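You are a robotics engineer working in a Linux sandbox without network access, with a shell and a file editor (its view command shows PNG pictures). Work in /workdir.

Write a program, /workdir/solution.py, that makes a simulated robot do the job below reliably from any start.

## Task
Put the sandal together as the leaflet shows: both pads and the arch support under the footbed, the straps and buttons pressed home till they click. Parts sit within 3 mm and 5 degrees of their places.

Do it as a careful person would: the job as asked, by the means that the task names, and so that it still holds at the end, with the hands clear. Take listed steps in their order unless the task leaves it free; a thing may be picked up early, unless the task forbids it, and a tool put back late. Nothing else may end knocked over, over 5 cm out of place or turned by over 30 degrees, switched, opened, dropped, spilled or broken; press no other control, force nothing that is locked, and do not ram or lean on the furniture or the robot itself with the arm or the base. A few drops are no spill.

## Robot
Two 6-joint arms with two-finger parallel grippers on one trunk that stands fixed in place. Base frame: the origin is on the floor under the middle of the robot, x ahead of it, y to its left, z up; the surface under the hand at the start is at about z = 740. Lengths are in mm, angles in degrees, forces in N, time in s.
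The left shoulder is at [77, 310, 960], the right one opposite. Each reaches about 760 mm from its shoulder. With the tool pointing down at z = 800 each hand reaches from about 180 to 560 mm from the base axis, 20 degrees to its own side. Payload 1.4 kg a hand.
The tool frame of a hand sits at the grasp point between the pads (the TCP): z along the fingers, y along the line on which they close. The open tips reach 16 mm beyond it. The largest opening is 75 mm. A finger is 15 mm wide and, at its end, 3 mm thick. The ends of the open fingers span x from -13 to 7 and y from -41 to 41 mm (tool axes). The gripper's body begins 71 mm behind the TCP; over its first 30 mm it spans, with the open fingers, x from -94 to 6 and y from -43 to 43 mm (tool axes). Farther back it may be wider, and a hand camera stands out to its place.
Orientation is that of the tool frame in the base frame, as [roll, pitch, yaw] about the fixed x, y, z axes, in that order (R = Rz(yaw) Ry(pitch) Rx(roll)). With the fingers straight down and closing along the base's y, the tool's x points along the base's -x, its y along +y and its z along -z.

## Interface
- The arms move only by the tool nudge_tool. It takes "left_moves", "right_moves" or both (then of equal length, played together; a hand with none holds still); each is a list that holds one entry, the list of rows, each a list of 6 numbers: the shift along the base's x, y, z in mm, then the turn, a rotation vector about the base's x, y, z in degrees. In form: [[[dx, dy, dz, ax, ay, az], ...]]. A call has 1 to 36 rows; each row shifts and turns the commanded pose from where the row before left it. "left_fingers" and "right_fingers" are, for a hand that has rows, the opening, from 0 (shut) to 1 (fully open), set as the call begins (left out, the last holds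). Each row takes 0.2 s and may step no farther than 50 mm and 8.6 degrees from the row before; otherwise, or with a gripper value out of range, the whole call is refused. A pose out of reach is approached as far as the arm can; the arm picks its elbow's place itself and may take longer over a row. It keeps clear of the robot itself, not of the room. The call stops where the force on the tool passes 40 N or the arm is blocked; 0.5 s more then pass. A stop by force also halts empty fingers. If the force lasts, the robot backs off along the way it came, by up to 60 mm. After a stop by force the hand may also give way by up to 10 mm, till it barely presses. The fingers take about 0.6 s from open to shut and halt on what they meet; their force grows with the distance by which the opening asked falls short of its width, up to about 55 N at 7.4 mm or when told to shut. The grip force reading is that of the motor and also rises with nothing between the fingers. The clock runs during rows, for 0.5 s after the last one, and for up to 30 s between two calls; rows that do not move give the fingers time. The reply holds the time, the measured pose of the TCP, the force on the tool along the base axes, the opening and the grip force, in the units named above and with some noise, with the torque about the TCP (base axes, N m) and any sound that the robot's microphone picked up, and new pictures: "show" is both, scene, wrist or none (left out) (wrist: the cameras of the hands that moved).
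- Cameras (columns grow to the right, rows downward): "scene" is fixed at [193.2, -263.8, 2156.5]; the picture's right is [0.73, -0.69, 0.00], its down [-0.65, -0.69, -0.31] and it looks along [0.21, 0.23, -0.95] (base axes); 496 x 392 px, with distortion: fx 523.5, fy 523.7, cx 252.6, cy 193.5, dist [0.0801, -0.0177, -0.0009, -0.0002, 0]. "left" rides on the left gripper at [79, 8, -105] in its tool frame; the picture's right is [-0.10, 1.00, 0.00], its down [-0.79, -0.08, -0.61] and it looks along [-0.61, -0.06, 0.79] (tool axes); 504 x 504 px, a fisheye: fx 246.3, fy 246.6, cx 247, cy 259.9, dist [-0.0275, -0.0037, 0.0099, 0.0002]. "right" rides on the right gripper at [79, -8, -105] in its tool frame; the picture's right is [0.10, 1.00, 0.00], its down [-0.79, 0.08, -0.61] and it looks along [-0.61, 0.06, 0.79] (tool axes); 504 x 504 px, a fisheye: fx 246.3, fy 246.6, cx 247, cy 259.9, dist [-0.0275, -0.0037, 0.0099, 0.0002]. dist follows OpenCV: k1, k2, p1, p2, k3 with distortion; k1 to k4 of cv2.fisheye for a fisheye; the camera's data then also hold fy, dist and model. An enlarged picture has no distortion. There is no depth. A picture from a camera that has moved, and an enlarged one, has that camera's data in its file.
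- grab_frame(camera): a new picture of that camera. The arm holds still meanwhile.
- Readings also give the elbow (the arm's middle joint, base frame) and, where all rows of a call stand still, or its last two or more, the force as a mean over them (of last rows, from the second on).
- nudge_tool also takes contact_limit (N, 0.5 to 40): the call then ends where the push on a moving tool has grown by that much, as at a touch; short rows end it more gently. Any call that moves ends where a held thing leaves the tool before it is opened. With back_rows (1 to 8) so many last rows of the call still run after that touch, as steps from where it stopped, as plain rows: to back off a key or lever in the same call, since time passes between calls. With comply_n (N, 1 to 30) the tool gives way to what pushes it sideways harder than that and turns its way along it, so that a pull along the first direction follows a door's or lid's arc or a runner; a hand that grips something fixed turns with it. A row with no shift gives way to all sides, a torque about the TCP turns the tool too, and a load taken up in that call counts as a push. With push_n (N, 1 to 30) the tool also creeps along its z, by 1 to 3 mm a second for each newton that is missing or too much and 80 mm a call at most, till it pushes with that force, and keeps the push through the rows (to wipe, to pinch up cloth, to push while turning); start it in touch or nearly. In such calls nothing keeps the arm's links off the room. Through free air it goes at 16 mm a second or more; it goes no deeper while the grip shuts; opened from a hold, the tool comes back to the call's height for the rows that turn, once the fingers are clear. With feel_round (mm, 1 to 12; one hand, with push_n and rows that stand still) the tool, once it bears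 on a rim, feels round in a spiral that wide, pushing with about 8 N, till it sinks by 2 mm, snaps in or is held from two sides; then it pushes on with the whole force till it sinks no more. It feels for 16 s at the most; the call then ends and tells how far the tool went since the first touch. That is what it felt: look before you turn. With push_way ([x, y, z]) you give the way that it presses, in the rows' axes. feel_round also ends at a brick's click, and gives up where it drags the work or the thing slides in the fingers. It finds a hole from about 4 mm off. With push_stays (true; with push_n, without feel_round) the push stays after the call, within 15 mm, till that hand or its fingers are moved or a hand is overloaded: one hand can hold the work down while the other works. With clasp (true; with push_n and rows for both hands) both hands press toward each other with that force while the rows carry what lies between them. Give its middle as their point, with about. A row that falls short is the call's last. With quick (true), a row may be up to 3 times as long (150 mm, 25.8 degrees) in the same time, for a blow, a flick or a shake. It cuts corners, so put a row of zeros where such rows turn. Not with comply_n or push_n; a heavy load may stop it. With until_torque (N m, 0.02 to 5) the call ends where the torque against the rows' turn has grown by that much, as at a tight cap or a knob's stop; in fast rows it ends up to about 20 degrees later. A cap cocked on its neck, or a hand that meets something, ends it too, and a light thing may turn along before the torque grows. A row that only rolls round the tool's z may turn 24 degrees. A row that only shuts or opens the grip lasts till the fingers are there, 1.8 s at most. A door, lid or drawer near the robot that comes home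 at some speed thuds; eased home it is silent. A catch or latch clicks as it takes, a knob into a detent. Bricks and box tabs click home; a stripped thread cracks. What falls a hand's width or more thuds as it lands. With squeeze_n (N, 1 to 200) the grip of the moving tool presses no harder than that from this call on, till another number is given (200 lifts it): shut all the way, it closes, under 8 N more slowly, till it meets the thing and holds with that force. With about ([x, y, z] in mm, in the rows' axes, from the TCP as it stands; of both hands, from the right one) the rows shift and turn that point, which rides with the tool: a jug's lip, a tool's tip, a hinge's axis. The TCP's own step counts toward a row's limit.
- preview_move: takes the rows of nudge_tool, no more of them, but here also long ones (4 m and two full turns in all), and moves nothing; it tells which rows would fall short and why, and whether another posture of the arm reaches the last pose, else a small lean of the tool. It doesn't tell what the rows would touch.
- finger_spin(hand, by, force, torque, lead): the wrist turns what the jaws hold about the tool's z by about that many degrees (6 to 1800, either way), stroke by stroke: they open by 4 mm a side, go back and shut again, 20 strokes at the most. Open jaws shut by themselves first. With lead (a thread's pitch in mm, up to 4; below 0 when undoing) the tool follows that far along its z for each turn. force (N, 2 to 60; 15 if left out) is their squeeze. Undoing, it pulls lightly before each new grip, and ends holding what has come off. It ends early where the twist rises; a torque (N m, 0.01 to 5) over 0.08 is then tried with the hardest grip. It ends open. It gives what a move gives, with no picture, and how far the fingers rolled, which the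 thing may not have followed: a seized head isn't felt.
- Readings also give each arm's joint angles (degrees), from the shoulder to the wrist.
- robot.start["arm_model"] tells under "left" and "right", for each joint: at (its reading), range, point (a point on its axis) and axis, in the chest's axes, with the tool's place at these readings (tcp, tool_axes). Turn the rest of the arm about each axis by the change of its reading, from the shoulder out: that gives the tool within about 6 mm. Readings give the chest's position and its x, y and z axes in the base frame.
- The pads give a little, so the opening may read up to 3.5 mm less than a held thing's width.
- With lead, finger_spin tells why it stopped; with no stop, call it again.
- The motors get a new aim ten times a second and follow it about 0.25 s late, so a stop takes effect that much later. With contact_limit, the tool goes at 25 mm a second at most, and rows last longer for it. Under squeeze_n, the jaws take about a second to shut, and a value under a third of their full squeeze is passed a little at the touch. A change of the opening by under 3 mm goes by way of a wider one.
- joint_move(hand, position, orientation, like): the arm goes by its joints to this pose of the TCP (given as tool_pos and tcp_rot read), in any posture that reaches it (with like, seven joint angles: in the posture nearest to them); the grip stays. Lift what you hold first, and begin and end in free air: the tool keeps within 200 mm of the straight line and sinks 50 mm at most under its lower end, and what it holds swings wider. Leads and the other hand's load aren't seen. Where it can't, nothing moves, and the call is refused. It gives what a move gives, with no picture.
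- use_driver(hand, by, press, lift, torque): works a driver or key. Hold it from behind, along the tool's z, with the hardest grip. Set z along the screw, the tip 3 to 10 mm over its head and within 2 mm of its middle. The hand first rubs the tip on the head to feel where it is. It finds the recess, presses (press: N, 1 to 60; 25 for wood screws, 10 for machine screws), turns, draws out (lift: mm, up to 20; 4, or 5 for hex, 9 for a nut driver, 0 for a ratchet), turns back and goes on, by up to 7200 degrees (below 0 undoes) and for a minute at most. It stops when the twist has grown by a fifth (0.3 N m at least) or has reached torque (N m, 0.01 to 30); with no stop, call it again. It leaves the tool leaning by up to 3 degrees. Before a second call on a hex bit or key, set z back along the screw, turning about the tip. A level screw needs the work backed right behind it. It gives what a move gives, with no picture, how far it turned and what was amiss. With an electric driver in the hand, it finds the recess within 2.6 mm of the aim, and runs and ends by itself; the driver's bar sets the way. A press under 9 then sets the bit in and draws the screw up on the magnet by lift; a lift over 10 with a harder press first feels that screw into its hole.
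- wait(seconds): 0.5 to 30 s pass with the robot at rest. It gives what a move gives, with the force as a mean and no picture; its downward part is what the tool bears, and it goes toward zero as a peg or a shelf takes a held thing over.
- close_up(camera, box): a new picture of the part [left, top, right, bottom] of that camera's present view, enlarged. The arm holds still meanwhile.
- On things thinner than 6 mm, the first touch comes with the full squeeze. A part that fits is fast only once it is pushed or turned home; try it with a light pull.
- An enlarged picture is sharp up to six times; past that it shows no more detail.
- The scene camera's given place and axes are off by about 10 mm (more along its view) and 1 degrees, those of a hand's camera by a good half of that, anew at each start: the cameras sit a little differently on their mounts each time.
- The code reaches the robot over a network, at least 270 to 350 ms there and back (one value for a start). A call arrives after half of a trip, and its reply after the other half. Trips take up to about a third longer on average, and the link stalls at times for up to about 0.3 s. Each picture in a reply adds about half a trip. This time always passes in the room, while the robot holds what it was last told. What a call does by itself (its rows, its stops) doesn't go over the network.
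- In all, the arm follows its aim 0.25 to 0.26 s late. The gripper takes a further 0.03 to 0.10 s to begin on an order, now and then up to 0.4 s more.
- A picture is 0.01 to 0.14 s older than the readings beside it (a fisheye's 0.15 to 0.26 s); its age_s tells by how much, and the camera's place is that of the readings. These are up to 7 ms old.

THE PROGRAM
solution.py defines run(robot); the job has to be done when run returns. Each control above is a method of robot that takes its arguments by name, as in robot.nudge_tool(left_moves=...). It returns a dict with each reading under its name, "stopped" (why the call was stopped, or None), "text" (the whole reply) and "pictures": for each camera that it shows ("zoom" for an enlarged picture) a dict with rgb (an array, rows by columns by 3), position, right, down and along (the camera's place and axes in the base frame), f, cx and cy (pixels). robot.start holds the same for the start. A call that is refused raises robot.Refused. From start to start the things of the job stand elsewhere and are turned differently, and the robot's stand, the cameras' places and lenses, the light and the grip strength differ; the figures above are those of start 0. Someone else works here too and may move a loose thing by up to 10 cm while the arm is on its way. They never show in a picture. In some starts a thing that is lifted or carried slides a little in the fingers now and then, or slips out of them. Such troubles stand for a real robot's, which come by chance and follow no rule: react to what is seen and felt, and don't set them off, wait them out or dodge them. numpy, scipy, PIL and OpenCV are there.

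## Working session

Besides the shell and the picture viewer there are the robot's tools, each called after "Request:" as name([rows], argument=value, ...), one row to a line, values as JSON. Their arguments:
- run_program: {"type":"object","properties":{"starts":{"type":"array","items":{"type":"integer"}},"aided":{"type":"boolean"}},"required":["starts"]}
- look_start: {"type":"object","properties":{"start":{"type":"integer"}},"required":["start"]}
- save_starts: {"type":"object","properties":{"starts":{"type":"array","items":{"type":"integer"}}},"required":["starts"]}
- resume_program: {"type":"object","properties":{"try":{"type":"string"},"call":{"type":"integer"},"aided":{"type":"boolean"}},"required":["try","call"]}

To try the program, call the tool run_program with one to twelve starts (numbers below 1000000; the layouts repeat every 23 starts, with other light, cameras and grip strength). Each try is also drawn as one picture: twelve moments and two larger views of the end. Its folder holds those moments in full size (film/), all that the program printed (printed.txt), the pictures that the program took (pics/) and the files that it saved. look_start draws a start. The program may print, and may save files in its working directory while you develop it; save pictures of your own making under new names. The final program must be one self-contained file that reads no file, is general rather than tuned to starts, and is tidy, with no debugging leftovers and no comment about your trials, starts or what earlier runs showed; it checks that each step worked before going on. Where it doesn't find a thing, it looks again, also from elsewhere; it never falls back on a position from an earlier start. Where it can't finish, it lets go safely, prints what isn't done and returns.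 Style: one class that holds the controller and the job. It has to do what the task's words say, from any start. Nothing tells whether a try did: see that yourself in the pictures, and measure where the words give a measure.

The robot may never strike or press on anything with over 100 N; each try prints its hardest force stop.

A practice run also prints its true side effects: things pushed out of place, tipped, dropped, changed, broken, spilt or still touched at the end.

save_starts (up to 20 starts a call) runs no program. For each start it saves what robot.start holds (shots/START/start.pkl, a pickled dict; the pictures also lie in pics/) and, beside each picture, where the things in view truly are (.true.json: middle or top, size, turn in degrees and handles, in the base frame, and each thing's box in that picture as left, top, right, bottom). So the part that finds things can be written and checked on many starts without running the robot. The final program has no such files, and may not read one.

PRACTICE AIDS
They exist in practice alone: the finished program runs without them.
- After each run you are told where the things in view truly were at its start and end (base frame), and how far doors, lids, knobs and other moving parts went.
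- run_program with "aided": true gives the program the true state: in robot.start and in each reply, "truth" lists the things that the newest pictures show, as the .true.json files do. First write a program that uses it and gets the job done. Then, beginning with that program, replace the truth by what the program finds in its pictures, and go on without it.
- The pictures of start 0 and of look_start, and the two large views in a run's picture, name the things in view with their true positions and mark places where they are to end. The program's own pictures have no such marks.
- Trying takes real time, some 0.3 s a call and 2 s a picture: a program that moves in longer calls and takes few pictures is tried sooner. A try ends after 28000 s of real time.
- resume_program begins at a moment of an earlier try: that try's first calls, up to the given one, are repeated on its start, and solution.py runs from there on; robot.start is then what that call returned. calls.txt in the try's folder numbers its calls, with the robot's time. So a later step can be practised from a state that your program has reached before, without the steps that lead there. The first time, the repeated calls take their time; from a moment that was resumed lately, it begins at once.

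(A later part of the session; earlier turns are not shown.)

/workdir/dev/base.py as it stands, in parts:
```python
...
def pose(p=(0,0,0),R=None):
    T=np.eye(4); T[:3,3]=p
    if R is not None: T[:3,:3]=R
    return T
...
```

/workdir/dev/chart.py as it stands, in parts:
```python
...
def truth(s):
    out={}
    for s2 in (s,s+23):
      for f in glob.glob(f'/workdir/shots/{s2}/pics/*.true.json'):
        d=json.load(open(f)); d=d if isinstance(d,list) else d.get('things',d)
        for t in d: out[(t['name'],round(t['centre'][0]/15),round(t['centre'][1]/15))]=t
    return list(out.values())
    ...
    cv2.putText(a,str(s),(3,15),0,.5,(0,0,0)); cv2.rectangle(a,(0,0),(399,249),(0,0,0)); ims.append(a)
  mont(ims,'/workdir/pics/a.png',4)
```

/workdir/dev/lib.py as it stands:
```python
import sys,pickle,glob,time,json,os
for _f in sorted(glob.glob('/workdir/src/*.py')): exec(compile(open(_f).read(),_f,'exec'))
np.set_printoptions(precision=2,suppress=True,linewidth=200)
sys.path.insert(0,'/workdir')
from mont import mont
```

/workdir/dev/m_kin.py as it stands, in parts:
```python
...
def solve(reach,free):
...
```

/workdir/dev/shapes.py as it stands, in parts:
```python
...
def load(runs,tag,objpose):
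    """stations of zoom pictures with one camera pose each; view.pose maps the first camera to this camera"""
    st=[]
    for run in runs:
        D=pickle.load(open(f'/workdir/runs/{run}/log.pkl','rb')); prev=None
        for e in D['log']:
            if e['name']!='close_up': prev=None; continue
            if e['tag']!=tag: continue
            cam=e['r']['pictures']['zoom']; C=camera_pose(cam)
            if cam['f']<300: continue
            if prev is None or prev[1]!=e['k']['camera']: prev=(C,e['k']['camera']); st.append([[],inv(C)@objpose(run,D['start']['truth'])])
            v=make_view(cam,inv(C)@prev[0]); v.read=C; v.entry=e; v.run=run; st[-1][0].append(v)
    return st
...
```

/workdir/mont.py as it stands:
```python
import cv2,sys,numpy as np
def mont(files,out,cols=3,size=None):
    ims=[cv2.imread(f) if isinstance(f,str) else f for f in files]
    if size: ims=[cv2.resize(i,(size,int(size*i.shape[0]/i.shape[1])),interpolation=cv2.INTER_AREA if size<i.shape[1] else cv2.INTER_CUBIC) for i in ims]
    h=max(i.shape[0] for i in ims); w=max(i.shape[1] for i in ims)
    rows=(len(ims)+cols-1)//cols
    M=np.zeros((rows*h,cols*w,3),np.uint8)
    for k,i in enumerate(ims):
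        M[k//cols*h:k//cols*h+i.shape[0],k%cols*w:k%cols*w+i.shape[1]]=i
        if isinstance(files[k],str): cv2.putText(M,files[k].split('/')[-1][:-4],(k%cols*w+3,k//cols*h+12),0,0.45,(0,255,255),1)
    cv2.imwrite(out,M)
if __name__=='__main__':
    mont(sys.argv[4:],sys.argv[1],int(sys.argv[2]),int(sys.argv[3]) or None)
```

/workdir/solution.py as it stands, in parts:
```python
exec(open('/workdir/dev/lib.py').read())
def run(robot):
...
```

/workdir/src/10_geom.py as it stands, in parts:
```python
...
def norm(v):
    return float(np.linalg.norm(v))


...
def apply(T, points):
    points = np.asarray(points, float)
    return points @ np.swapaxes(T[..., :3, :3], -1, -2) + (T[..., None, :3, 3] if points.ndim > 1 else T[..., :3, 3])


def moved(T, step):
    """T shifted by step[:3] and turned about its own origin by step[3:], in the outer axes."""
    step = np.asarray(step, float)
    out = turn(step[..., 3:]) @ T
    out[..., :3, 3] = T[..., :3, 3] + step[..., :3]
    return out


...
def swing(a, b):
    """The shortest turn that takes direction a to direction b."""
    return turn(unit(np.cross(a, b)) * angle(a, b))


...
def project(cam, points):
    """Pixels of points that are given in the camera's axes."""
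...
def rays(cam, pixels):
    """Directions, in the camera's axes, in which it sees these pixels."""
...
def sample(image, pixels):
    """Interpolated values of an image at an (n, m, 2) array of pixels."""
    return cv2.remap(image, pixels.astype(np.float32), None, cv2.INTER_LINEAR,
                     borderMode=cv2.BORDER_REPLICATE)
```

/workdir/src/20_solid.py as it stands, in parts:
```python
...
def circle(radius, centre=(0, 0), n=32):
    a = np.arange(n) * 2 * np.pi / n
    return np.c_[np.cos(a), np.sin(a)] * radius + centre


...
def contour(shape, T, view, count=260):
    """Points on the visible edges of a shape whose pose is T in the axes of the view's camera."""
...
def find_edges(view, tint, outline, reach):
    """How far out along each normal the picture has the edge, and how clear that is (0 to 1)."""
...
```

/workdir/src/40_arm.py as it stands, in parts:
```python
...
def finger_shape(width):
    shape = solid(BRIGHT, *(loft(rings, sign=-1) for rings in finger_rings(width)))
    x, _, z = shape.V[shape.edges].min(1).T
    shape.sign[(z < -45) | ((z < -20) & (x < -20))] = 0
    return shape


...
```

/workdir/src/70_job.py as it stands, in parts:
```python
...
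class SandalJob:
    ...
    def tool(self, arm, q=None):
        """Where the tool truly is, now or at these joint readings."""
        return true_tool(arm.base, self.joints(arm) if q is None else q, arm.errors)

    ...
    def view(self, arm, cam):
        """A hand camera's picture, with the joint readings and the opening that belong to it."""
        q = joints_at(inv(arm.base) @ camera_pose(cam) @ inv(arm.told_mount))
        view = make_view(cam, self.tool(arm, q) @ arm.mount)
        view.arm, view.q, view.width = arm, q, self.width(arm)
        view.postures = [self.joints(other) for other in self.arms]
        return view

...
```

Request:
run_program(starts=[100,101,102,103,104,105,106,107,108,109,110,111], aided=true)

```text
start 100: the program ran to its end; ended at 132 s after 92 calls; force stops 0; side effects: none; picture: runs/011_start100/film.png
truly, at the start (base frame, mm): sandal outsole middle [440.0, -38.0, 749.0], turned -90.0 degrees; heel pad middle [290.0, -91.0, 747.0], turned -92.0 degrees; ball pad middle [308.0, 345.0, 756.0], turned -51.0 degrees; arch support middle [292.0, 49.0, 747.0], turned -135.0 degrees; footbed middle [531.0, 295.0, 758.0], turned 148.0 degrees; instep strap middle [569.0, -241.0, 783.0], turned -180.0 degrees; middle strap middle [299.0, -237.0, 785.0], turned 85.0 degrees; toe strap middle [398.0, -349.0, 775.0], turned -132.0 degrees; strap button middle [227.0, -369.0, 746.0], turned 50.0 degrees; strap button middle [516.0, -357.0, 755.0], turned -112.0 degrees; strap board middle [388.0, -362.0, 750.0], turned -90.0 degrees; footbed board middle [399.0, 281.0, 744.0], turned -98.0 degrees; sandal leaflet middle [699.0, -160.0, 873.0], turned -90.0 degrees
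truly, at the end (base frame, mm): sandal outsole middle [440.0, -38.0, 749.0], turned -90.0 degrees; heel pad middle [290.0, -91.0, 747.0], turned -92.0 degrees; ball pad middle [308.0, 345.0, 756.0], turned -51.0 degrees; arch support middle [292.0, 49.0, 747.0], turned -135.0 degrees; footbed middle [531.0, 295.0, 758.0], turned 148.0 degrees; instep strap middle [569.0, -241.0, 783.0], turned -180.0 degrees; middle strap middle [299.0, -237.0, 785.0], turned 85.0 degrees; toe strap middle [398.0, -349.0, 775.0], turned -132.0 degrees; strap button middle [227.0, -369.0, 746.0], turned 50.0 degrees; strap button middle [516.0, -357.0, 755.0], turned -112.0 degrees; strap board middle [388.0, -362.0, 750.0], turned -90.0 degrees; sandal leaflet middle [699.0, -160.0, 873.0], turned -90.0 degrees; footbed board middle [399.0, 281.0, 744.0], turned -98.0 degrees

start 101: the program ran to its end; ended at 136 s after 92 calls; force stops 0; side effects: none; picture: runs/011_start101/film.png
truly, at the start (base frame, mm): sandal outsole middle [482.0, -126.0, 749.0], turned 91.0 degrees; heel pad middle [334.0, 4.0, 747.0], turned -15.0 degrees; ball pad middle [448.0, 449.0, 747.0], turned 84.0 degrees; arch support middle [487.0, 59.0, 754.0], turned -127.0 degrees; footbed middle [635.0, 177.0, 757.0], turned -106.0 degrees; instep strap middle [683.0, -321.0, 783.0], turned -144.0 degrees; middle strap middle [526.0, -545.0, 780.0], turned 140.0 degrees; toe strap middle [652.0, -163.0, 766.0], turned 50.0 degrees; strap button middle [557.0, -461.0, 755.0], turned 57.0 degrees; strap button middle [434.0, -402.0, 755.0], turned 155.0 degrees; strap board middle [507.0, -415.0, 750.0], turned -91.0 degrees; footbed board middle [488.0, 208.0, 744.0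], turned -90.0 degrees
truly, at the end (base frame, mm): sandal outsole middle [482.0, -126.0, 749.0], turned 91.0 degrees; heel pad middle [334.0, 4.0, 747.0], turned -15.0 degrees; ball pad middle [448.0, 449.0, 747.0], turned 84.0 degrees; arch support middle [487.0, 59.0, 754.0], turned -127.0 degrees; footbed middle [635.0, 177.0, 757.0], turned -106.0 degrees; instep strap middle [683.0, -321.0, 783.0], turned -144.0 degrees; middle strap middle [526.0, -545.0, 780.0], turned 140.0 degrees; toe strap middle [652.0, -163.0, 766.0], turned 50.0 degrees; strap button middle [557.0, -461.0, 755.0], turned 57.0 degrees; strap button middle [434.0, -402.0, 755.0], turned 155.0 degrees; strap board middle [507.0, -415.0, 750.0], turned -91.0 degrees

start 102: the program ran to its end; ended at 52 s after 32 calls; force stops 0; side effects: none; picture: runs/011_start102/film.png
truly, at the start (base frame, mm): sandal outsole middle [386.0, -260.0, 749.0], turned -42.0 degrees; heel pad middle [433.0, -66.0, 756.0], turned -162.0 degrees; ball pad middle [424.0, 55.0, 756.0], turned 10.0 degrees; arch support middle [563.0, -237.0, 747.0], turned -171.0 degrees; footbed middle [627.0, -49.0, 758.0], turned 95.0 degrees; instep strap middle [114.0, -503.0, 792.0], turned -136.0 degrees; middle strap middle [291.0, -80.0, 776.0], turned 126.0 degrees; toe strap middle [326.0, -550.0, 751.0], turned -29.0 degrees; strap button middle [284.0, -361.0, 746.0], turned 39.0 degrees; strap button middle [187.0, -192.0, 746.0], turned -41.0 degrees; strap board middle [116.0, -427.0, 750.0], turned -132.0 degrees; sandal leaflet middle [579.0, -489.0, 873.0], turned -134.0 degrees
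truly, at the end (base frame, mm): sandal outsole middle [386.0, -260.0, 749.0], turned -42.0 degrees; heel pad middle [433.0, -66.0, 756.0], turned -162.0 degrees; ball pad middle [424.0, 55.0, 756.0], turned 10.0 degrees; arch support middle [563.0, -237.0, 747.0], turned -171.0 degrees; footbed middle [627.0, -49.0, 758.0], turned 95.0 degrees; instep strap middle [114.0, -503.0, 792.0], turned -136.0 degrees; middle strap middle [291.0, -80.0, 776.0], turned 126.0 degrees; toe strap middle [326.0, -550.0, 751.0], turned -29.0 degrees; strap button middle [284.0, -361.0, 746.0], turned 39.0 degrees; strap button middle [187.0, -192.0, 746.0], turned -41.0 degrees; strap board middle [116.0, -427.0, 750.0], turned -132.0 degrees; sandal leaflet middle [579.0, -489.0, 873.0], turned -134.0 degrees

start 103: the program ran to its end; ended at 50 s after 32 calls; force stops 1, the hardest at 40 N; side effects: none; picture: runs/011_start103/film.png
truly, at the start (base frame, mm): sandal outsole middle [484.0, -206.0, 749.0], turned 71.0 degrees; heel pad middle [447.0, 54.0, 756.0], turned 55.0 degrees; ball pad middle [376.0, 162.0, 756.0], turned -130.0 degrees; arch support middle [644.0, -98.0, 747.0], turned 143.0 degrees; footbed middle [550.0, 226.0, 758.0], turned -66.0 degrees; instep strap middle [524.0, -653.0, 792.0], turned -93.0 degrees; middle strap middle [355.0, -270.0, 776.0], turned -177.0 degrees; toe strap middle [634.0, -534.0, 771.0], turned -149.0 degrees; strap button middle [601.0, -630.0, 755.0], turned 5.0 degrees; strap button middle [360.0, -527.0, 755.0], turned 14.0 degrees; strap board middle [494.0, -515.0, 750.0], turned -94.0 degrees; footbed board middle [506.0, 115.0, 744.0], turned -93.0 degrees
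truly, at the end (base frame, mm): sandal outsole middle [484.0, -206.0, 749.0], turned 71.0 degrees; heel pad middle [447.0, 54.0, 756.0], turned 55.0 degrees; ball pad middle [376.0, 162.0, 756.0], turned -130.0 degrees; arch support middle [644.0, -98.0, 747.0], turned 143.0 degrees; footbed middle [550.0, 226.0, 758.0], turned -66.0 degrees; instep strap middle [524.0, -653.0, 792.0], turned -93.0 degrees; middle strap middle [355.0, -270.0, 776.0], turned -177.0 degrees; toe strap middle [634.0, -534.0, 771.0], turned -149.0 degrees; strap button middle [601.0, -630.0, 755.0], turned 5.0 degrees; strap button middle [360.0, -527.0, 755.0], turned 14.0 degrees; strap board middle [494.0, -515.0, 750.0], turned -94.0 degrees; footbed board middle [506.0, 115.0, 744.0], turned -93.0 degrees

start 104: the program ran to its end; ended at 51 s after 32 calls; force stops 0; side effects: none; picture: runs/011_start104/film.png
truly, at the start (base frame, mm): sandal outsole middle [630.0, -1.0, 749.0], turned 92.0 degrees; heel pad middle [406.0, -9.0, 747.0], turned -123.0 degrees; ball pad middle [399.0, 385.0, 756.0], turned 114.0 degrees; arch support middle [360.0, 462.0, 755.0], turned 109.0 degrees; footbed middle [534.0, 347.0, 758.0], turned 100.0 degrees; instep strap middle [450.0, -465.0, 783.0], turned -94.0 degrees; middle strap middle [457.0, -379.0, 785.0], turned 80.0 degrees; toe strap middle [439.0, -260.0, 775.0], turned -168.0 degrees; strap button middle [531.0, 79.0, 746.0], turned -78.0 degrees; strap button middle [520.0, -324.0, 755.0], turned -16.0 degrees; footbed board middle [517.0, 355.0, 744.0], turned -74.0 degrees; strap board middle [483.0, -314.0, 750.0], turned -91.0 degrees
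truly, at the end (base frame, mm): sandal outsole middle [630.0, -1.0, 749.0], turned 92.0 degrees; heel pad middle [406.0, -9.0, 747.0], turned -123.0 degrees; ball pad middle [399.0, 385.0, 756.0], turned 114.0 degrees; arch support middle [360.0, 462.0, 755.0], turned 109.0 degrees; footbed middle [534.0, 347.0, 758.0], turned 100.0 degrees; instep strap middle [450.0, -465.0, 783.0], turned -94.0 degrees; middle strap middle [457.0, -379.0, 785.0], turned 80.0 degrees; toe strap middle [439.0, -260.0, 775.0], turned -168.0 degrees; strap button middle [531.0, 79.0, 746.0], turned -78.0 degrees; strap button middle [520.0, -324.0, 755.0], turned -16.0 degrees; strap board middle [483.0, -314.0, 750.0], turned -91.0 degrees; footbed board middle [517.0, 355.0, 744.0], turned -74.0 degrees

start 105: the program ran to its end; ended at 51 s after 32 calls; force stops 0; side effects: none; picture: runs/011_start105/film.png
truly, at the start (base frame, mm): sandal outsole middle [432.0, -29.0, 749.0], turned 19.0 degrees; heel pad middle [376.0, 407.0, 756.0], turned -59.0 degrees; ball pad middle [252.0, 162.0, 756.0], turned 72.0 degrees; arch support middle [284.0, 356.0, 756.0], turned -60.0 degrees; footbed middle [480.0, 207.0, 758.0], turned -151.0 degrees; instep strap middle [562.0, -254.0, 787.0], turned -93.0 degrees; middle strap middle [401.0, -293.0, 785.0], turned -26.0 degrees; toe strap middle [457.0, -478.0, 766.0], turned 101.0 degrees; strap button middle [524.0, -197.0, 755.0], turned -95.0 degrees; strap button middle [362.0, -428.0, 755.0], turned 148.0 degrees; strap board middle [398.0, -325.0, 750.0], turned -86.0 degrees; footbed board middle [363.0, 292.0, 744.0], turned -87.0 degrees
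truly, at the end (base frame, mm): sandal outsole middle [432.0, -29.0, 749.0], turned 19.0 degrees; heel pad middle [376.0, 407.0, 756.0], turned -59.0 degrees; ball pad middle [252.0, 162.0, 756.0], turned 72.0 degrees; arch support middle [284.0, 356.0, 756.0], turned -60.0 degrees; footbed middle [480.0, 207.0, 758.0], turned -151.0 degrees; instep strap middle [562.0, -254.0, 787.0], turned -93.0 degrees; middle strap middle [401.0, -293.0, 785.0], turned -26.0 degrees; toe strap middle [457.0, -478.0, 766.0], turned 101.0 degrees; strap button middle [524.0, -197.0, 755.0], turned -95.0 degrees; strap button middle [362.0, -428.0, 755.0], turned 148.0 degrees; footbed board middle [363.0, 292.0, 744.0], turned -87.0 degrees; strap board middle [398.0, -325.0, 750.0], turned -86.0 degrees

start 106: the program ran to its end; ended at 52 s after 32 calls; force stops 0; side effects: none; picture: runs/011_start106/film.png
truly, at the start (base frame, mm): sandal outsole middle [475.0, -84.0, 749.0], turned 168.0 degrees; heel pad middle [431.0, 46.0, 747.0], turned 176.0 degrees; ball pad middle [376.0, 133.0, 756.0], turned 127.0 degrees; arch support middle [409.0, 333.0, 756.0], turned -120.0 degrees; footbed middle [596.0, 116.0, 758.0], turned -13.0 degrees; instep strap middle [323.0, -497.0, 783.0], turned 174.0 degrees; middle strap middle [659.0, -133.0, 776.0], turned 4.0 degrees; toe strap middle [407.0, -287.0, 771.0], turned 20.0 degrees; strap button middle [399.0, -564.0, 746.0], turned 60.0 degrees; strap button middle [448.0, -416.0, 755.0], turned 117.0 degrees; strap board middle [504.0, -398.0, 750.0], turned -88.0 degrees; footbed board middle [486.0, 212.0, 744.0], turned -91.0 degrees
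truly, at the end (base frame, mm): sandal outsole middle [475.0, -84.0, 749.0], turned 168.0 degrees; heel pad middle [431.0, 46.0, 747.0], turned 176.0 degrees; ball pad middle [376.0, 133.0, 756.0], turned 127.0 degrees; arch support middle [409.0, 333.0, 756.0], turned -120.0 degrees; footbed middle [596.0, 116.0, 758.0], turned -13.0 degrees; instep strap middle [323.0, -497.0, 783.0], turned 174.0 degrees; middle strap middle [659.0, -133.0, 776.0], turned 4.0 degrees; toe strap middle [407.0, -287.0, 771.0], turned 20.0 degrees; strap button middle [399.0, -564.0, 746.0], turned 60.0 degrees; strap button middle [448.0, -416.0, 755.0], turned 117.0 degrees; strap board middle [504.0, -398.0, 750.0], turned -88.0 degrees; footbed board middle [486.0, 212.0, 744.0], turned -91.0 degrees

start 107: the program ran to its end; ended at 51 s after 32 calls; force stops 0; side effects: none; picture: runs/011_start107/film.png
truly, at the start (base frame, mm): sandal outsole middle [554.0, -29.0, 749.0], turned -98.0 degrees; heel pad middle [552.0, 375.0, 756.0], turned 15.0 degrees; ball pad middle [575.0, 202.0, 756.0], turned 76.0 degrees; arch support middle [552.0, 266.0, 756.0], turned -161.0 degrees; footbed middle [386.0, -51.0, 749.0], turned -94.0 degrees; instep strap middle [293.0, -232.0, 787.0], turned -89.0 degrees; middle strap middle [408.0, -253.0, 785.0], turned 77.0 degrees; toe strap middle [343.0, -380.0, 775.0], turned 86.0 degrees; strap button middle [497.0, -398.0, 755.0], turned -124.0 degrees; strap button middle [589.0, -370.0, 746.0], turned 71.0 degrees; strap board middle [425.0, -349.0, 750.0], turned -89.0 degrees; footbed board middle [458.0, 308.0, 744.0], turned -96.0 degrees
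truly, at the end (base frame, mm): sandal outsole middle [554.0, -29.0, 749.0], turned -98.0 degrees; heel pad middle [552.0, 375.0, 756.0], turned 15.0 degrees; ball pad middle [575.0, 202.0, 756.0], turned 76.0 degrees; arch support middle [552.0, 266.0, 756.0], turned -161.0 degrees; footbed middle [386.0, -51.0, 749.0], turned -94.0 degrees; instep strap middle [293.0, -232.0, 787.0], turned -89.0 degrees; middle strap middle [408.0, -253.0, 785.0], turned 77.0 degrees; toe strap middle [343.0, -380.0, 775.0], turned 86.0 degrees; strap button middle [497.0, -398.0, 755.0], turned -124.0 degrees; strap button middle [589.0, -370.0, 746.0], turned 71.0 degrees; strap board middle [425.0, -349.0, 750.0], turned -89.0 degrees; footbed board middle [458.0, 308.0, 744.0], turned -96.0 degrees

start 108: the program ran to its end; ended at 54 s after 32 calls; force stops 0; side effects: none; picture: runs/011_start108/film.png
truly, at the start (base frame, mm): sandal outsole middle [672.0, -148.0, 749.0], turned -81.0 degrees; heel pad middle [373.0, 65.0, 747.0], turned -83.0 degrees; ball pad middle [406.0, -89.0, 747.0], turned 0.0 degrees; arch support middle [487.0, 0.0, 747.0], turned 176.0 degrees; footbed middle [584.0, 240.0, 758.0], turned -60.0 degrees; instep strap middle [457.0, -600.0, 783.0], turned 88.0 degrees; middle strap middle [551.0, -481.0, 785.0], turned 103.0 degrees; toe strap middle [503.0, -191.0, 766.0], turned 41.0 degrees; strap button middle [518.0, -419.0, 755.0], turned -9.0 degrees; strap button middle [433.0, -461.0, 755.0], turned -19.0 degrees; footbed board middle [538.0, 158.0, 744.0], turned -90.0 degrees; strap board middle [543.0, -457.0, 750.0], turned -94.0 degrees
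truly, at the end (base frame, mm): sandal outsole middle [672.0, -148.0, 749.0], turned -81.0 degrees; heel pad middle [373.0, 65.0, 747.0], turned -83.0 degrees; ball pad middle [406.0, -89.0, 747.0], turned 0.0 degrees; arch support middle [487.0, 0.0, 747.0], turned 176.0 degrees; footbed middle [584.0, 240.0, 758.0], turned -60.0 degrees; instep strap middle [457.0, -600.0, 783.0], turned 88.0 degrees; middle strap middle [551.0, -481.0, 785.0], turned 103.0 degrees; toe strap middle [503.0, -191.0, 766.0], turned 41.0 degrees; strap button middle [518.0, -419.0, 755.0], turned -9.0 degrees; strap button middle [433.0, -461.0, 755.0], turned -19.0 degrees; strap board middle [543.0, -457.0, 750.0], turned -94.0 degrees

start 109: the program ran to its end; ended at 51 s after 32 calls; force stops 0; side effects: none; picture: runs/011_start109/film.png
truly, at the start (base frame, mm): sandal outsole middle [551.0, -47.0, 749.0], turned 40.0 degrees; heel pad middle [437.0, 356.0, 756.0], turned -11.0 degrees; ball pad middle [367.0, 330.0, 756.0], turned 42.0 degrees; arch support middle [622.0, 150.0, 753.0], turned 49.0 degrees; footbed middle [531.0, 258.0, 758.0], turned -92.0 degrees; instep strap middle [434.0, -475.0, 792.0], turned 89.0 degrees; middle strap middle [654.0, -264.0, 780.0], turned -139.0 degrees; toe strap middle [509.0, -295.0, 775.0], turned -45.0 degrees; strap button middle [329.0, -407.0, 746.0], turned -87.0 degrees; strap button middle [326.0, -142.0, 746.0], turned -48.0 degrees; footbed board middle [477.0, 262.0, 744.0], turned -94.0 degrees; strap board middle [515.0, -357.0, 750.0], turned -80.0 degrees
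truly, at the end (base frame, mm): sandal outsole middle [551.0, -47.0, 749.0], turned 40.0 degrees; heel pad middle [437.0, 356.0, 756.0], turned -11.0 degrees; ball pad middle [367.0, 330.0, 756.0], turned 42.0 degrees; arch support middle [622.0, 150.0, 753.0], turned 49.0 degrees; footbed middle [531.0, 258.0, 758.0], turned -92.0 degrees; instep strap middle [434.0, -475.0, 792.0], turned 89.0 degrees; middle strap middle [654.0, -264.0, 780.0], turned -139.0 degrees; toe strap middle [509.0, -295.0, 775.0], turned -45.0 degrees; strap button middle [329.0, -407.0, 746.0], turned -87.0 degrees; strap button middle [326.0, -142.0, 746.0], turned -48.0 degrees; strap board middle [515.0, -357.0, 750.0], turned -80.0 degrees; footbed board middle [477.0, 262.0, 744.0], turned -94.0 degrees

start 110: the program ran to its end; ended at 51 s after 32 calls; force stops 0; side effects: none; picture: runs/011_start110/film.png
truly, at the start (base frame, mm): sandal outsole middle [585.0, 0.0, 749.0], turned -89.0 degrees; heel pad middle [386.0, 519.0, 747.0], turned -80.0 degrees; ball pad middle [409.0, 162.0, 756.0], turned -22.0 degrees; arch support middle [502.0, 414.0, 756.0], turned -29.0 degrees; footbed middle [620.0, 291.0, 758.0], turned 86.0 degrees; instep strap middle [635.0, -292.0, 758.0], turned 175.0 degrees; middle strap middle [477.0, -180.0, 780.0], turned 164.0 degrees; toe strap middle [439.0, -450.0, 771.0], turned -108.0 degrees; strap button middle [417.0, -69.0, 746.0], turned 2.0 degrees; strap button middle [340.0, -242.0, 751.0], turned 69.0 degrees; strap board middle [482.0, -309.0, 750.0], turned -95.0 degrees; footbed board middle [482.0, 297.0, 744.0], turned -89.0 degrees
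truly, at the end (base frame, mm): sandal outsole middle [585.0, 0.0, 749.0], turned -89.0 degrees; heel pad middle [386.0, 519.0, 747.0], turned -80.0 degrees; ball pad middle [409.0, 162.0, 756.0], turned -22.0 degrees; arch support middle [502.0, 414.0, 756.0], turned -29.0 degrees; footbed middle [620.0, 291.0, 758.0], turned 86.0 degrees; instep strap middle [635.0, -292.0, 758.0], turned 175.0 degrees; middle strap middle [477.0, -180.0, 780.0], turned 164.0 degrees; toe strap middle [439.0, -450.0, 771.0], turned -108.0 degrees; strap button middle [417.0, -69.0, 746.0], turned 2.0 degrees; strap button middle [340.0, -242.0, 751.0], turned 69.0 degrees; footbed board middle [482.0, 297.0, 744.0], turned -89.0 degrees; strap board middle [482.0, -309.0, 750.0], turned -95.0 degrees

start 111: the program ran to its end; ended at 51 s after 32 calls; force stops 3, the hardest at 47 N; side effects: none; picture: runs/011_start111/film.png
truly, at the start (base frame, mm): sandal outsole middle [542.0, -245.0, 749.0], turned -98.0 degrees; heel pad middle [375.0, -101.0, 747.0], turned -42.0 degrees; ball pad middle [381.0, 175.0, 756.0], turned -75.0 degrees; arch support middle [336.0, 21.0, 756.0], turned -4.0 degrees; footbed middle [527.0, 74.0, 758.0], turned 62.0 degrees; instep strap middle [272.0, -410.0, 783.0], turned -178.0 degrees; middle strap middle [411.0, -448.0, 780.0], turned -156.0 degrees; toe strap middle [389.0, -227.0, 766.0], turned -59.0 degrees; strap button middle [280.0, -542.0, 746.0], turned 7.0 degrees; strap button middle [324.0, -687.0, 755.0], turned 145.0 degrees; footbed board middle [458.0, 113.0, 744.0], turned -100.0 degrees; strap board middle [451.0, -589.0, 750.0], turned -91.0 degrees
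truly, at the end (base frame, mm): sandal outsole middle [542.0, -245.0, 749.0], turned -98.0 degrees; heel pad middle [375.0, -101.0, 747.0], turned -42.0 degrees; ball pad middle [381.0, 175.0, 756.0], turned -75.0 degrees; arch support middle [336.0, 21.0, 756.0], turned -4.0 degrees; footbed middle [527.0, 74.0, 758.0], turned 62.0 degrees; instep strap middle [272.0, -410.0, 783.0], turned -178.0 degrees; middle strap middle [411.0, -448.0, 780.0], turned -156.0 degrees; toe strap middle [389.0, -227.0, 766.0], turned -59.0 degrees; strap button middle [280.0, -542.0, 746.0], turned 7.0 degrees; strap button middle [324.0, -687.0, 755.0], turned 145.0 degrees; strap board middle [451.0, -589.0, 750.0], turned -91.0 degrees; footbed board middle [458.0, 113.0, 744.0], turned -100.0 degrees
```

```bash
cd /workdir && cut -c1-230 runs/011_start111/calls.txt | head -40; grep -n -i "stop\|force" runs/011_start103/calls.txt | cut -c1-250; python3 - <<'E'
import pickle
for s in (103,111):
    st,log=pickle.load(open(f'runs/011_start{s}/log.pkl','rb'))
    print(s,st['left_tool_pos'],st['right_tool_pos'])
    for tag,h,cam,r in log:
        if r['stopped'] or 'short' in r['text']: print(h,r[h+'_tool_pos'],r[h+'_tcp_rot'],r[h+'_force'],r[h+'_elbow'],r['stopped'])
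E
```

```text
1 3.8 s nudge_tool
2 6.9 s nudge_tool
3 7.2 s grab_frame
4 9.9 s nudge_tool
5 10.2 s grab_frame
6 13.2 s nudge_tool
7 13.6 s grab_frame
8 16.1 s nudge_tool
9 16.5 s grab_frame
10 19.3 s nudge_tool
11 19.6 s grab_frame
12 22.1 s nudge_tool
13 22.4 s grab_frame
14 22.9 s close_up
15 24.9 s nudge_tool
16 25.2 s close_up
17 28.3 s nudge_tool
18 28.6 s grab_frame
19 31.8 s nudge_tool
20 32.1 s grab_frame
21 35.1 s nudge_tool
22 35.4 s grab_frame
23 38.2 s nudge_tool
24 38.5 s grab_frame
25 41.3 s nudge_tool
26 41.6 s grab_frame
27 44.0 s nudge_tool
28 44.5 s grab_frame
29 45.0 s close_up
30 46.9 s nudge_tool
31 47.2 s close_up
32 50.4 s nudge_tool
103 [298.6, 392.0, 956.4] [202.6, -516.9, 958.4]
right [215.1, -470.5, 997.6] [-179.5, -0.1, 105.4] [0.2, -0.3, 0.6] [72.4, -317.1, 1224.7] stopped in row 8 (left hand): the force on the tool passed its limit at 40 N (the readings are from after the stop); the commanded pose is now the measured one
111 [271.8, -19.6, 958.6] [249.3, -306.4, 1021.4]
left [283.3, 393.2, 963.0] [179.6, -14.0, 148.0] [3.6, -6.8, 1.3] [119.2, 307.6, 1219.5] stopped in row 10 (left hand): the force on the tool passed its limit at 47 N (the readings are from after the stop); the commanded pose is now the measured one
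right [214.1, -467.3, 998.9] [-179.6, -0.5, 105.4] [0.5, -0.4, 0.1] [72.1, -312.4, 1223.3] stopped in row 6 (left hand): the force on the tool passed its limit at 40 N (the readings are from after the stop); the commanded pose is now the measured one
```

View /workdir/runs/011_start111/film.png

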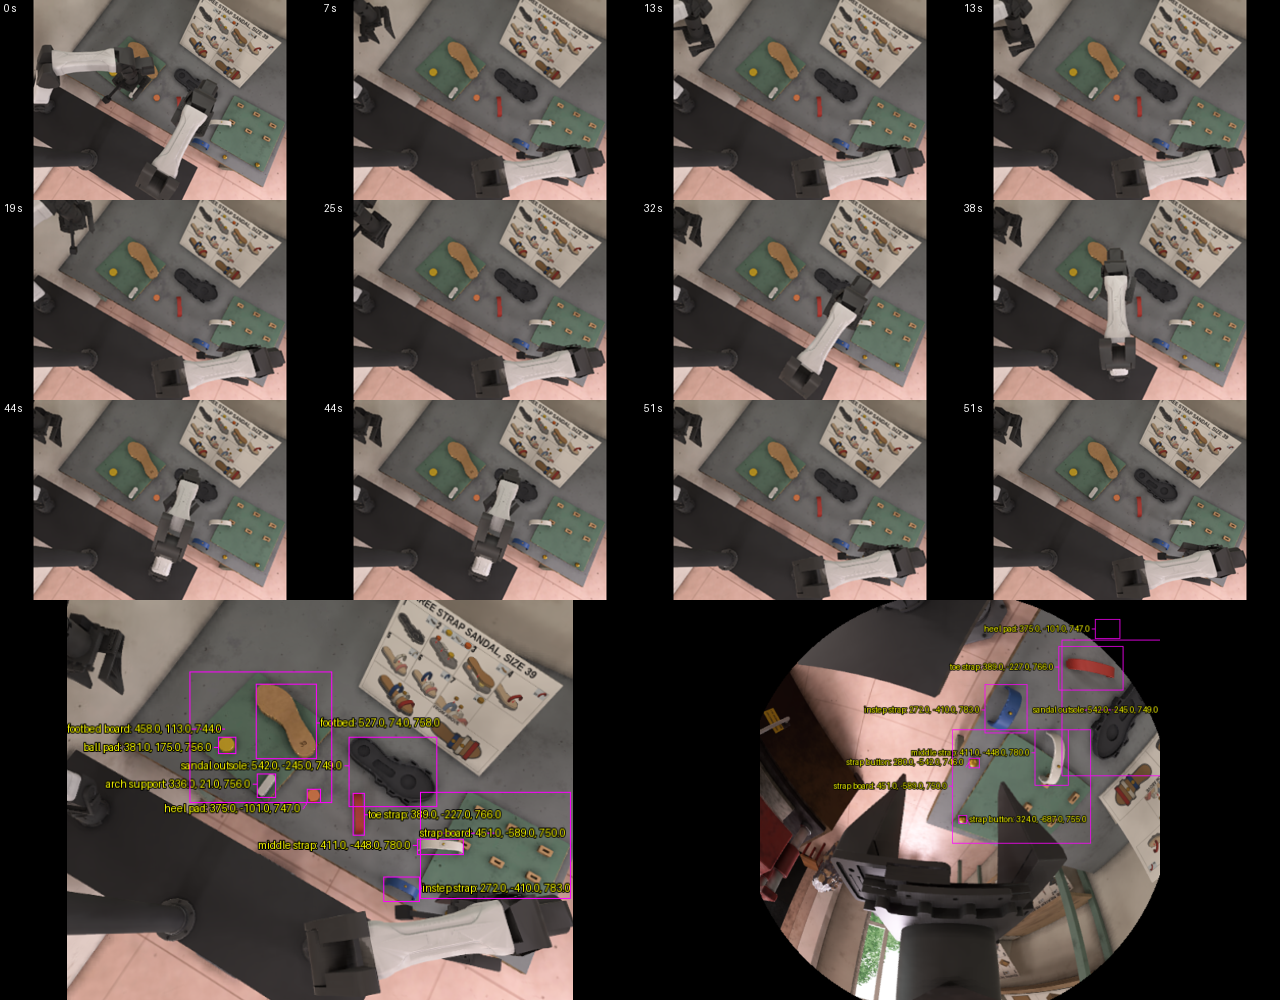

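```bash
cd /workdir && cat > dev/sv.py <<'E'
exec(open('/workdir/dev/lib.py').read())
def replay(run):
    st,log=pickle.load(open(f'/workdir/runs/{run}/log.pkl','rb')); j=SandalJob(Record(start=st)); out=[]
    for tag,h,cam,r in log:
        j.readings=r; v=j.view(j.arms[HANDS.index(h)],cam); v.tag=tag; v.r=r; out.append(v)
    return j,out
def bgr(v,g=1.3): return np.clip(v.cam['rgb'][:,:,::-1]*g,0,255).astype('uint8').copy()
def dots(a,v,P,col=(0,255,0),r=10):
    for u in project(v.cam,apply(inv(v.pose),P)):
        if np.abs(u).max()<2000: cv2.circle(a,(int(u[0]*16+.5),int(u[1]*16+.5)),r,col,-1,cv2.LINE_AA,4)
    return a
def truth(s):
    out={}
    for s2 in (s%23,s%23+23):
      for f in glob.glob(f'/workdir/shots/{s2}/pics/*.true.json'):
        d=json.load(open(f)); d=d if isinstance(d,list) else d.get('things',d)
        for t in d:
            if not any(u['name']==t['name'] and norm(np.subtract(u['centre'],t['centre']))<15 for u in out.values()): out[len(out)]=t
    return list(out.values())
E
python3 - <<'E'
exec(open('/workdir/dev/sv.py').read())
j,V=replay('011_start100')
mont([bgr(v,2) for v in V if v.tag=='hand' and 'dist' not in v.cam]+[bgr(v,2) for v in V if v.tag=='hand' and 'dist' in v.cam][:2],'pics/a.png',3)
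for s in (100,101):
  tr=pickle.load(open(f'runs/011_start{s}/fric.pkl','rb')); tr=np.array(tr)
  c=np.cumsum(tr[:,1]-tr[:,0],0); m=tr[:,2]-tr[0,0]
  print('lag range',np.percentile(c-m,5,axis=0),np.percentile(c-m,95,axis=0))
  if s==100:
    for k in range(22): print(c[k],m[k])
E
```

```text
lag range [-0.12 -0.54 -0.58 -0.73 -0.7  -1.29] [ 0.16  0.19  0.12  0.38  0.07 -0.4 ]
[-0.02 -0.2   0.09 -0.08 -0.01 -0.15] [-0.03 -0.04  0.09  0.02  0.12  0.27]
[-0.02 -0.2   0.09 -0.08 -0.01 -0.15] [-0.01 -0.04  0.15 -0.03  0.12  0.29]
[ 0.13 -0.08 -0.01 -0.16  0.2  -0.01] [ 0.03 -0.03  0.15 -0.05  0.12  0.33]
[ 0.27 -0.75  1.32 -0.97  0.49  0.25] [ 0.24 -0.34  1.22 -0.25  0.43  0.64]
[ 0.27 -0.81  1.39 -1.12  0.31  0.19] [ 0.27 -0.48  1.47 -0.46  0.41  0.67]
[ 0.42 -0.63  1.32 -1.34  0.66  0.26] [ 0.53 -0.39  1.4  -0.56  0.81  0.73]
[ 0.39 -0.72  1.48 -1.38  0.58  0.18] [ 0.53 -0.34  1.36 -0.69  0.89  0.73]
[ 0.25 -1.48  2.27 -1.96  0.12 -0.5 ] [ 0.29 -0.8   1.99 -1.15  0.83  0.6 ]
[ 0.33 -1.13  1.76 -1.57  0.13 -0.72] [ 0.31 -0.86  2.09 -1.29  0.81  0.61]
[ 0.71 -0.56  0.85 -1.15  0.56 -0.58] [ 0.66 -0.79  1.28 -1.28  0.87  0.46]
[ 0.71 -0.56  0.85 -1.15  0.56 -0.58] [ 0.68 -0.74  1.22 -1.26  0.87  0.38]
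[ 0.72 -0.88  1.24 -1.42  0.49 -0.47] [ 0.68 -0.74  1.22 -1.26  0.87  0.38]
[ 0.58 -1.01  0.97 -0.87  0.65 -0.51] [ 0.67 -0.81  1.2  -1.17  0.87  0.48]
[ 0.81 -0.76  0.55 -0.63  0.97 -0.4 ] [ 0.71 -0.78  1.06 -1.07  0.87  0.41]
[ 0.93 -0.79  0.08 -0.29  1.48 -0.63] [ 1.04 -0.77  0.55 -0.69  1.46  0.44]
[ 1.1  -0.78  0.04 -0.29  1.59 -0.29] [ 1.17 -0.74  0.33 -0.51  1.56  0.47]
[ 1.14 -1.47  0.83 -0.75  1.17 -0.85] [ 1.12 -0.91  0.74 -0.53  1.5   0.42]
[ 1.32 -1.41  0.81 -0.72  1.27 -0.83] [ 1.23 -0.98  0.96 -0.59  1.52  0.43]
[ 1.45 -1.07  0.75 -0.73  1.73 -1.07] [ 1.42 -1.08  1.22 -0.59  1.75  0.22]
[ 1.45 -1.07  0.75 -0.73  1.73 -1.07] [ 1.42 -1.06  1.19 -0.59  1.74 -0.09]
[ 1.47 -1.2   0.83 -0.76  1.93 -1.14] [ 1.4  -1.06  1.1  -0.54  1.94 -0.1 ]
[ 1.61 -1.76  1.81 -1.21  1.9  -1.07] [ 1.55 -1.21  1.6  -0.6   2.   -0.05]
lag range [ 0.11 -0.81 -0.23 -0.85 -0.74 -1.23] [ 0.42 -0.08  0.54  0.19  0.23 -0.15]
```

View /workdir/pics/a.png

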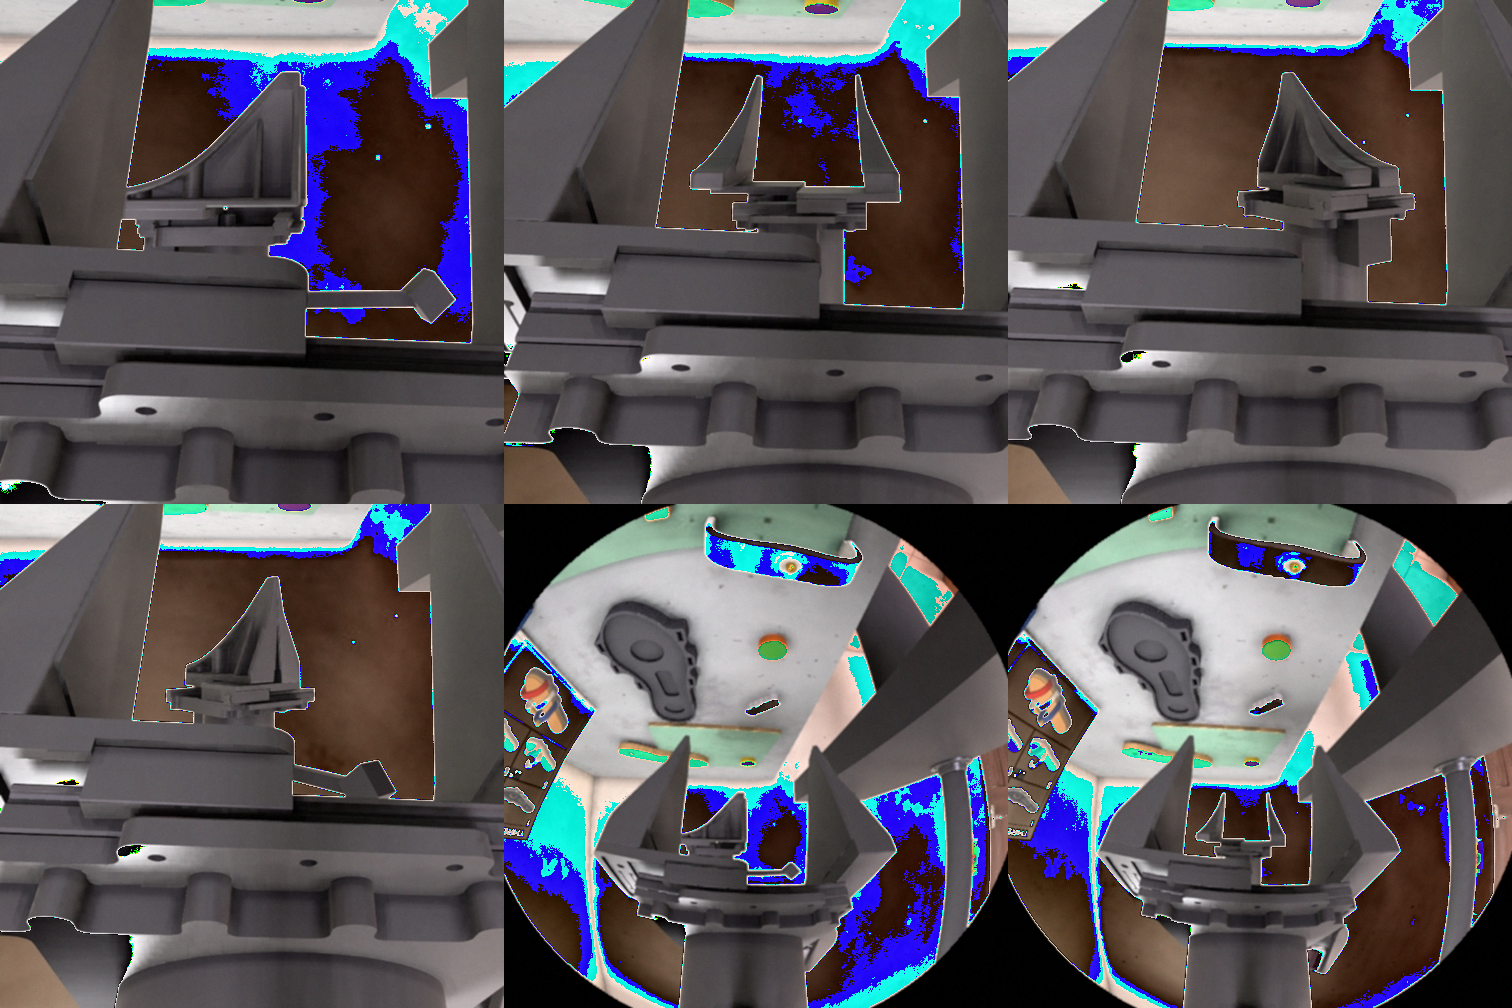

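```bash
cd /workdir && sed -i "s/\[:,:,::-1\]\*g,0,255/[:,:,::-1]*float(g),0,255/" dev/sv.py && cat > src/50_vision.py <<'E'
# ---------------------------------------------------------------- fitting shapes to pictures

def edge_rows(shape, T, view, reach, count):
    """The distances (pixels) from a shape's outline to the picture's edges, and how a step of T changes them."""
    seen = inv(view.pose) @ T
    outline = contour(shape, seen, view, count)
    if len(outline.u) < 4:
        return np.zeros((0, 6)), np.zeros(0), np.zeros(0), np.zeros(0)
    points = apply(seen, outline.P)
    pixels = np.clip(reach * view.cam["f"] / np.median(np.linalg.norm(points, axis=1)), 2, 40)
    offset, clear = find_edges(view, shape.tint, outline, round(pixels))
    slope = np.stack([((project(view.cam, points + 0.01 * a) - outline.u) * outline.n).sum(1) / 0.01
                      for a in np.eye(3)], 1) @ view.pose[:3, :3].T
    lever = outline.P @ T[:3, :3].T
    return np.c_[slope, np.radians(np.cross(lever, slope))], offset, clear, np.full(len(clear), pixels)


def fit(shape, T, views, reaches, spread, count=240):
    """Moves a shape from T onto the edges of the views.

    Edges are sought within each of the reaches (mm) in turn; spread tells how far T may be off.
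    Gives the pose, what the edges tell about it (an information matrix), and the share and the
    number of outline points that lie on an edge.
    """
    start, stiffness = T, np.diag(1 / np.square(np.repeat(spread, 6 // len(spread))))
    for reach in reaches:
        J, offset, clear, pixels = map(np.concatenate, zip(*(edge_rows(shape, T, view, reach, count) for view in views)))
        step = np.zeros(6)
        for _ in range(4):
            weight = clear / (1 + ((offset - J @ step) / np.maximum(0.5, pixels / 4)) ** 2) / np.maximum(1.5, pixels / 3) ** 2
            information = J.T @ (J * weight[:, None])
            step = np.linalg.solve(information + stiffness, J.T @ (weight * offset) + stiffness @ gap(start, T))
        T = moved(T, step)
    hits = (np.abs(offset - J @ step) < np.maximum(0.8, pixels / 4)) * np.minimum(1, 2 * clear)
    return Record(pose=T, information=information, share=hits.sum() / max(len(hits), 20), hits=hits.sum())


E
python3 - <<'E'
exec(open('/workdir/dev/sv.py').read())
j,V=replay('011_start100'); V=[v for v in V if v.tag=='hand' and 'dist' not in v.cam]
ims=[]
for v,(ax,off,tip) in zip(V,((0,-41,(290,72)),(1,7.5,(305,75)))):
    L=j.arms[0]; T=j.tool(L,v.postures[0]); sh=finger_shape(75); sh.sign[:]=np.where(sh.sign!=0,-1,0)
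    a=apply(inv(v.pose)@T,[0,-39*(1-ax),16]); T=v.pose@swing(a,rays(v.cam,tip)[0])@inv(v.pose)@T
    r=fit(sh,T,[v],[6,6,4,3,2,1,1],(8,3)); print(r.share,gap(r.pose,T)); T=r.pose
    c=apply(inv(T),v.pose[:3,3]); print(c)
    for o in ((0,np.sign(c[1])*42) if ax==0 else (np.sign(c[0])*7.5 if c[0]>0 else -50,)):
        u,z=np.meshgrid(np.arange(-120,120,.4),np.arange(30,-150,-.4)); P=np.stack([u,u*0+o,z] if ax==0 else [u*0+o,u,z],-1)
        a=sample(bgr(v,1.3),project(v.cam,apply(inv(v.pose)@T,P.reshape(-1,3))).reshape(*u.shape,2))
        for x in range(-120,121,10):
            for zz in range(-150,31,10): cv2.circle(a,(int((x+120)/.4),int((30-zz)/.4)),2 if x%50==0 and zz%50==0 else 1,(0,255,255) if x and zz else (0,0,255),-1)
        ims.append(a)
mont(ims,'pics/a.png',3)
E
```

```text
0.7256637168141593 [-2.11 -0.97 -5.44 -0.04 -2.86 -0.36]
[  -4.18 -429.57  -60.62]
0.8477179268995921 [ 0.51 -0.44 -6.43  2.41 -3.97  3.06]
[-420.47  -36.97  -77.11]
```

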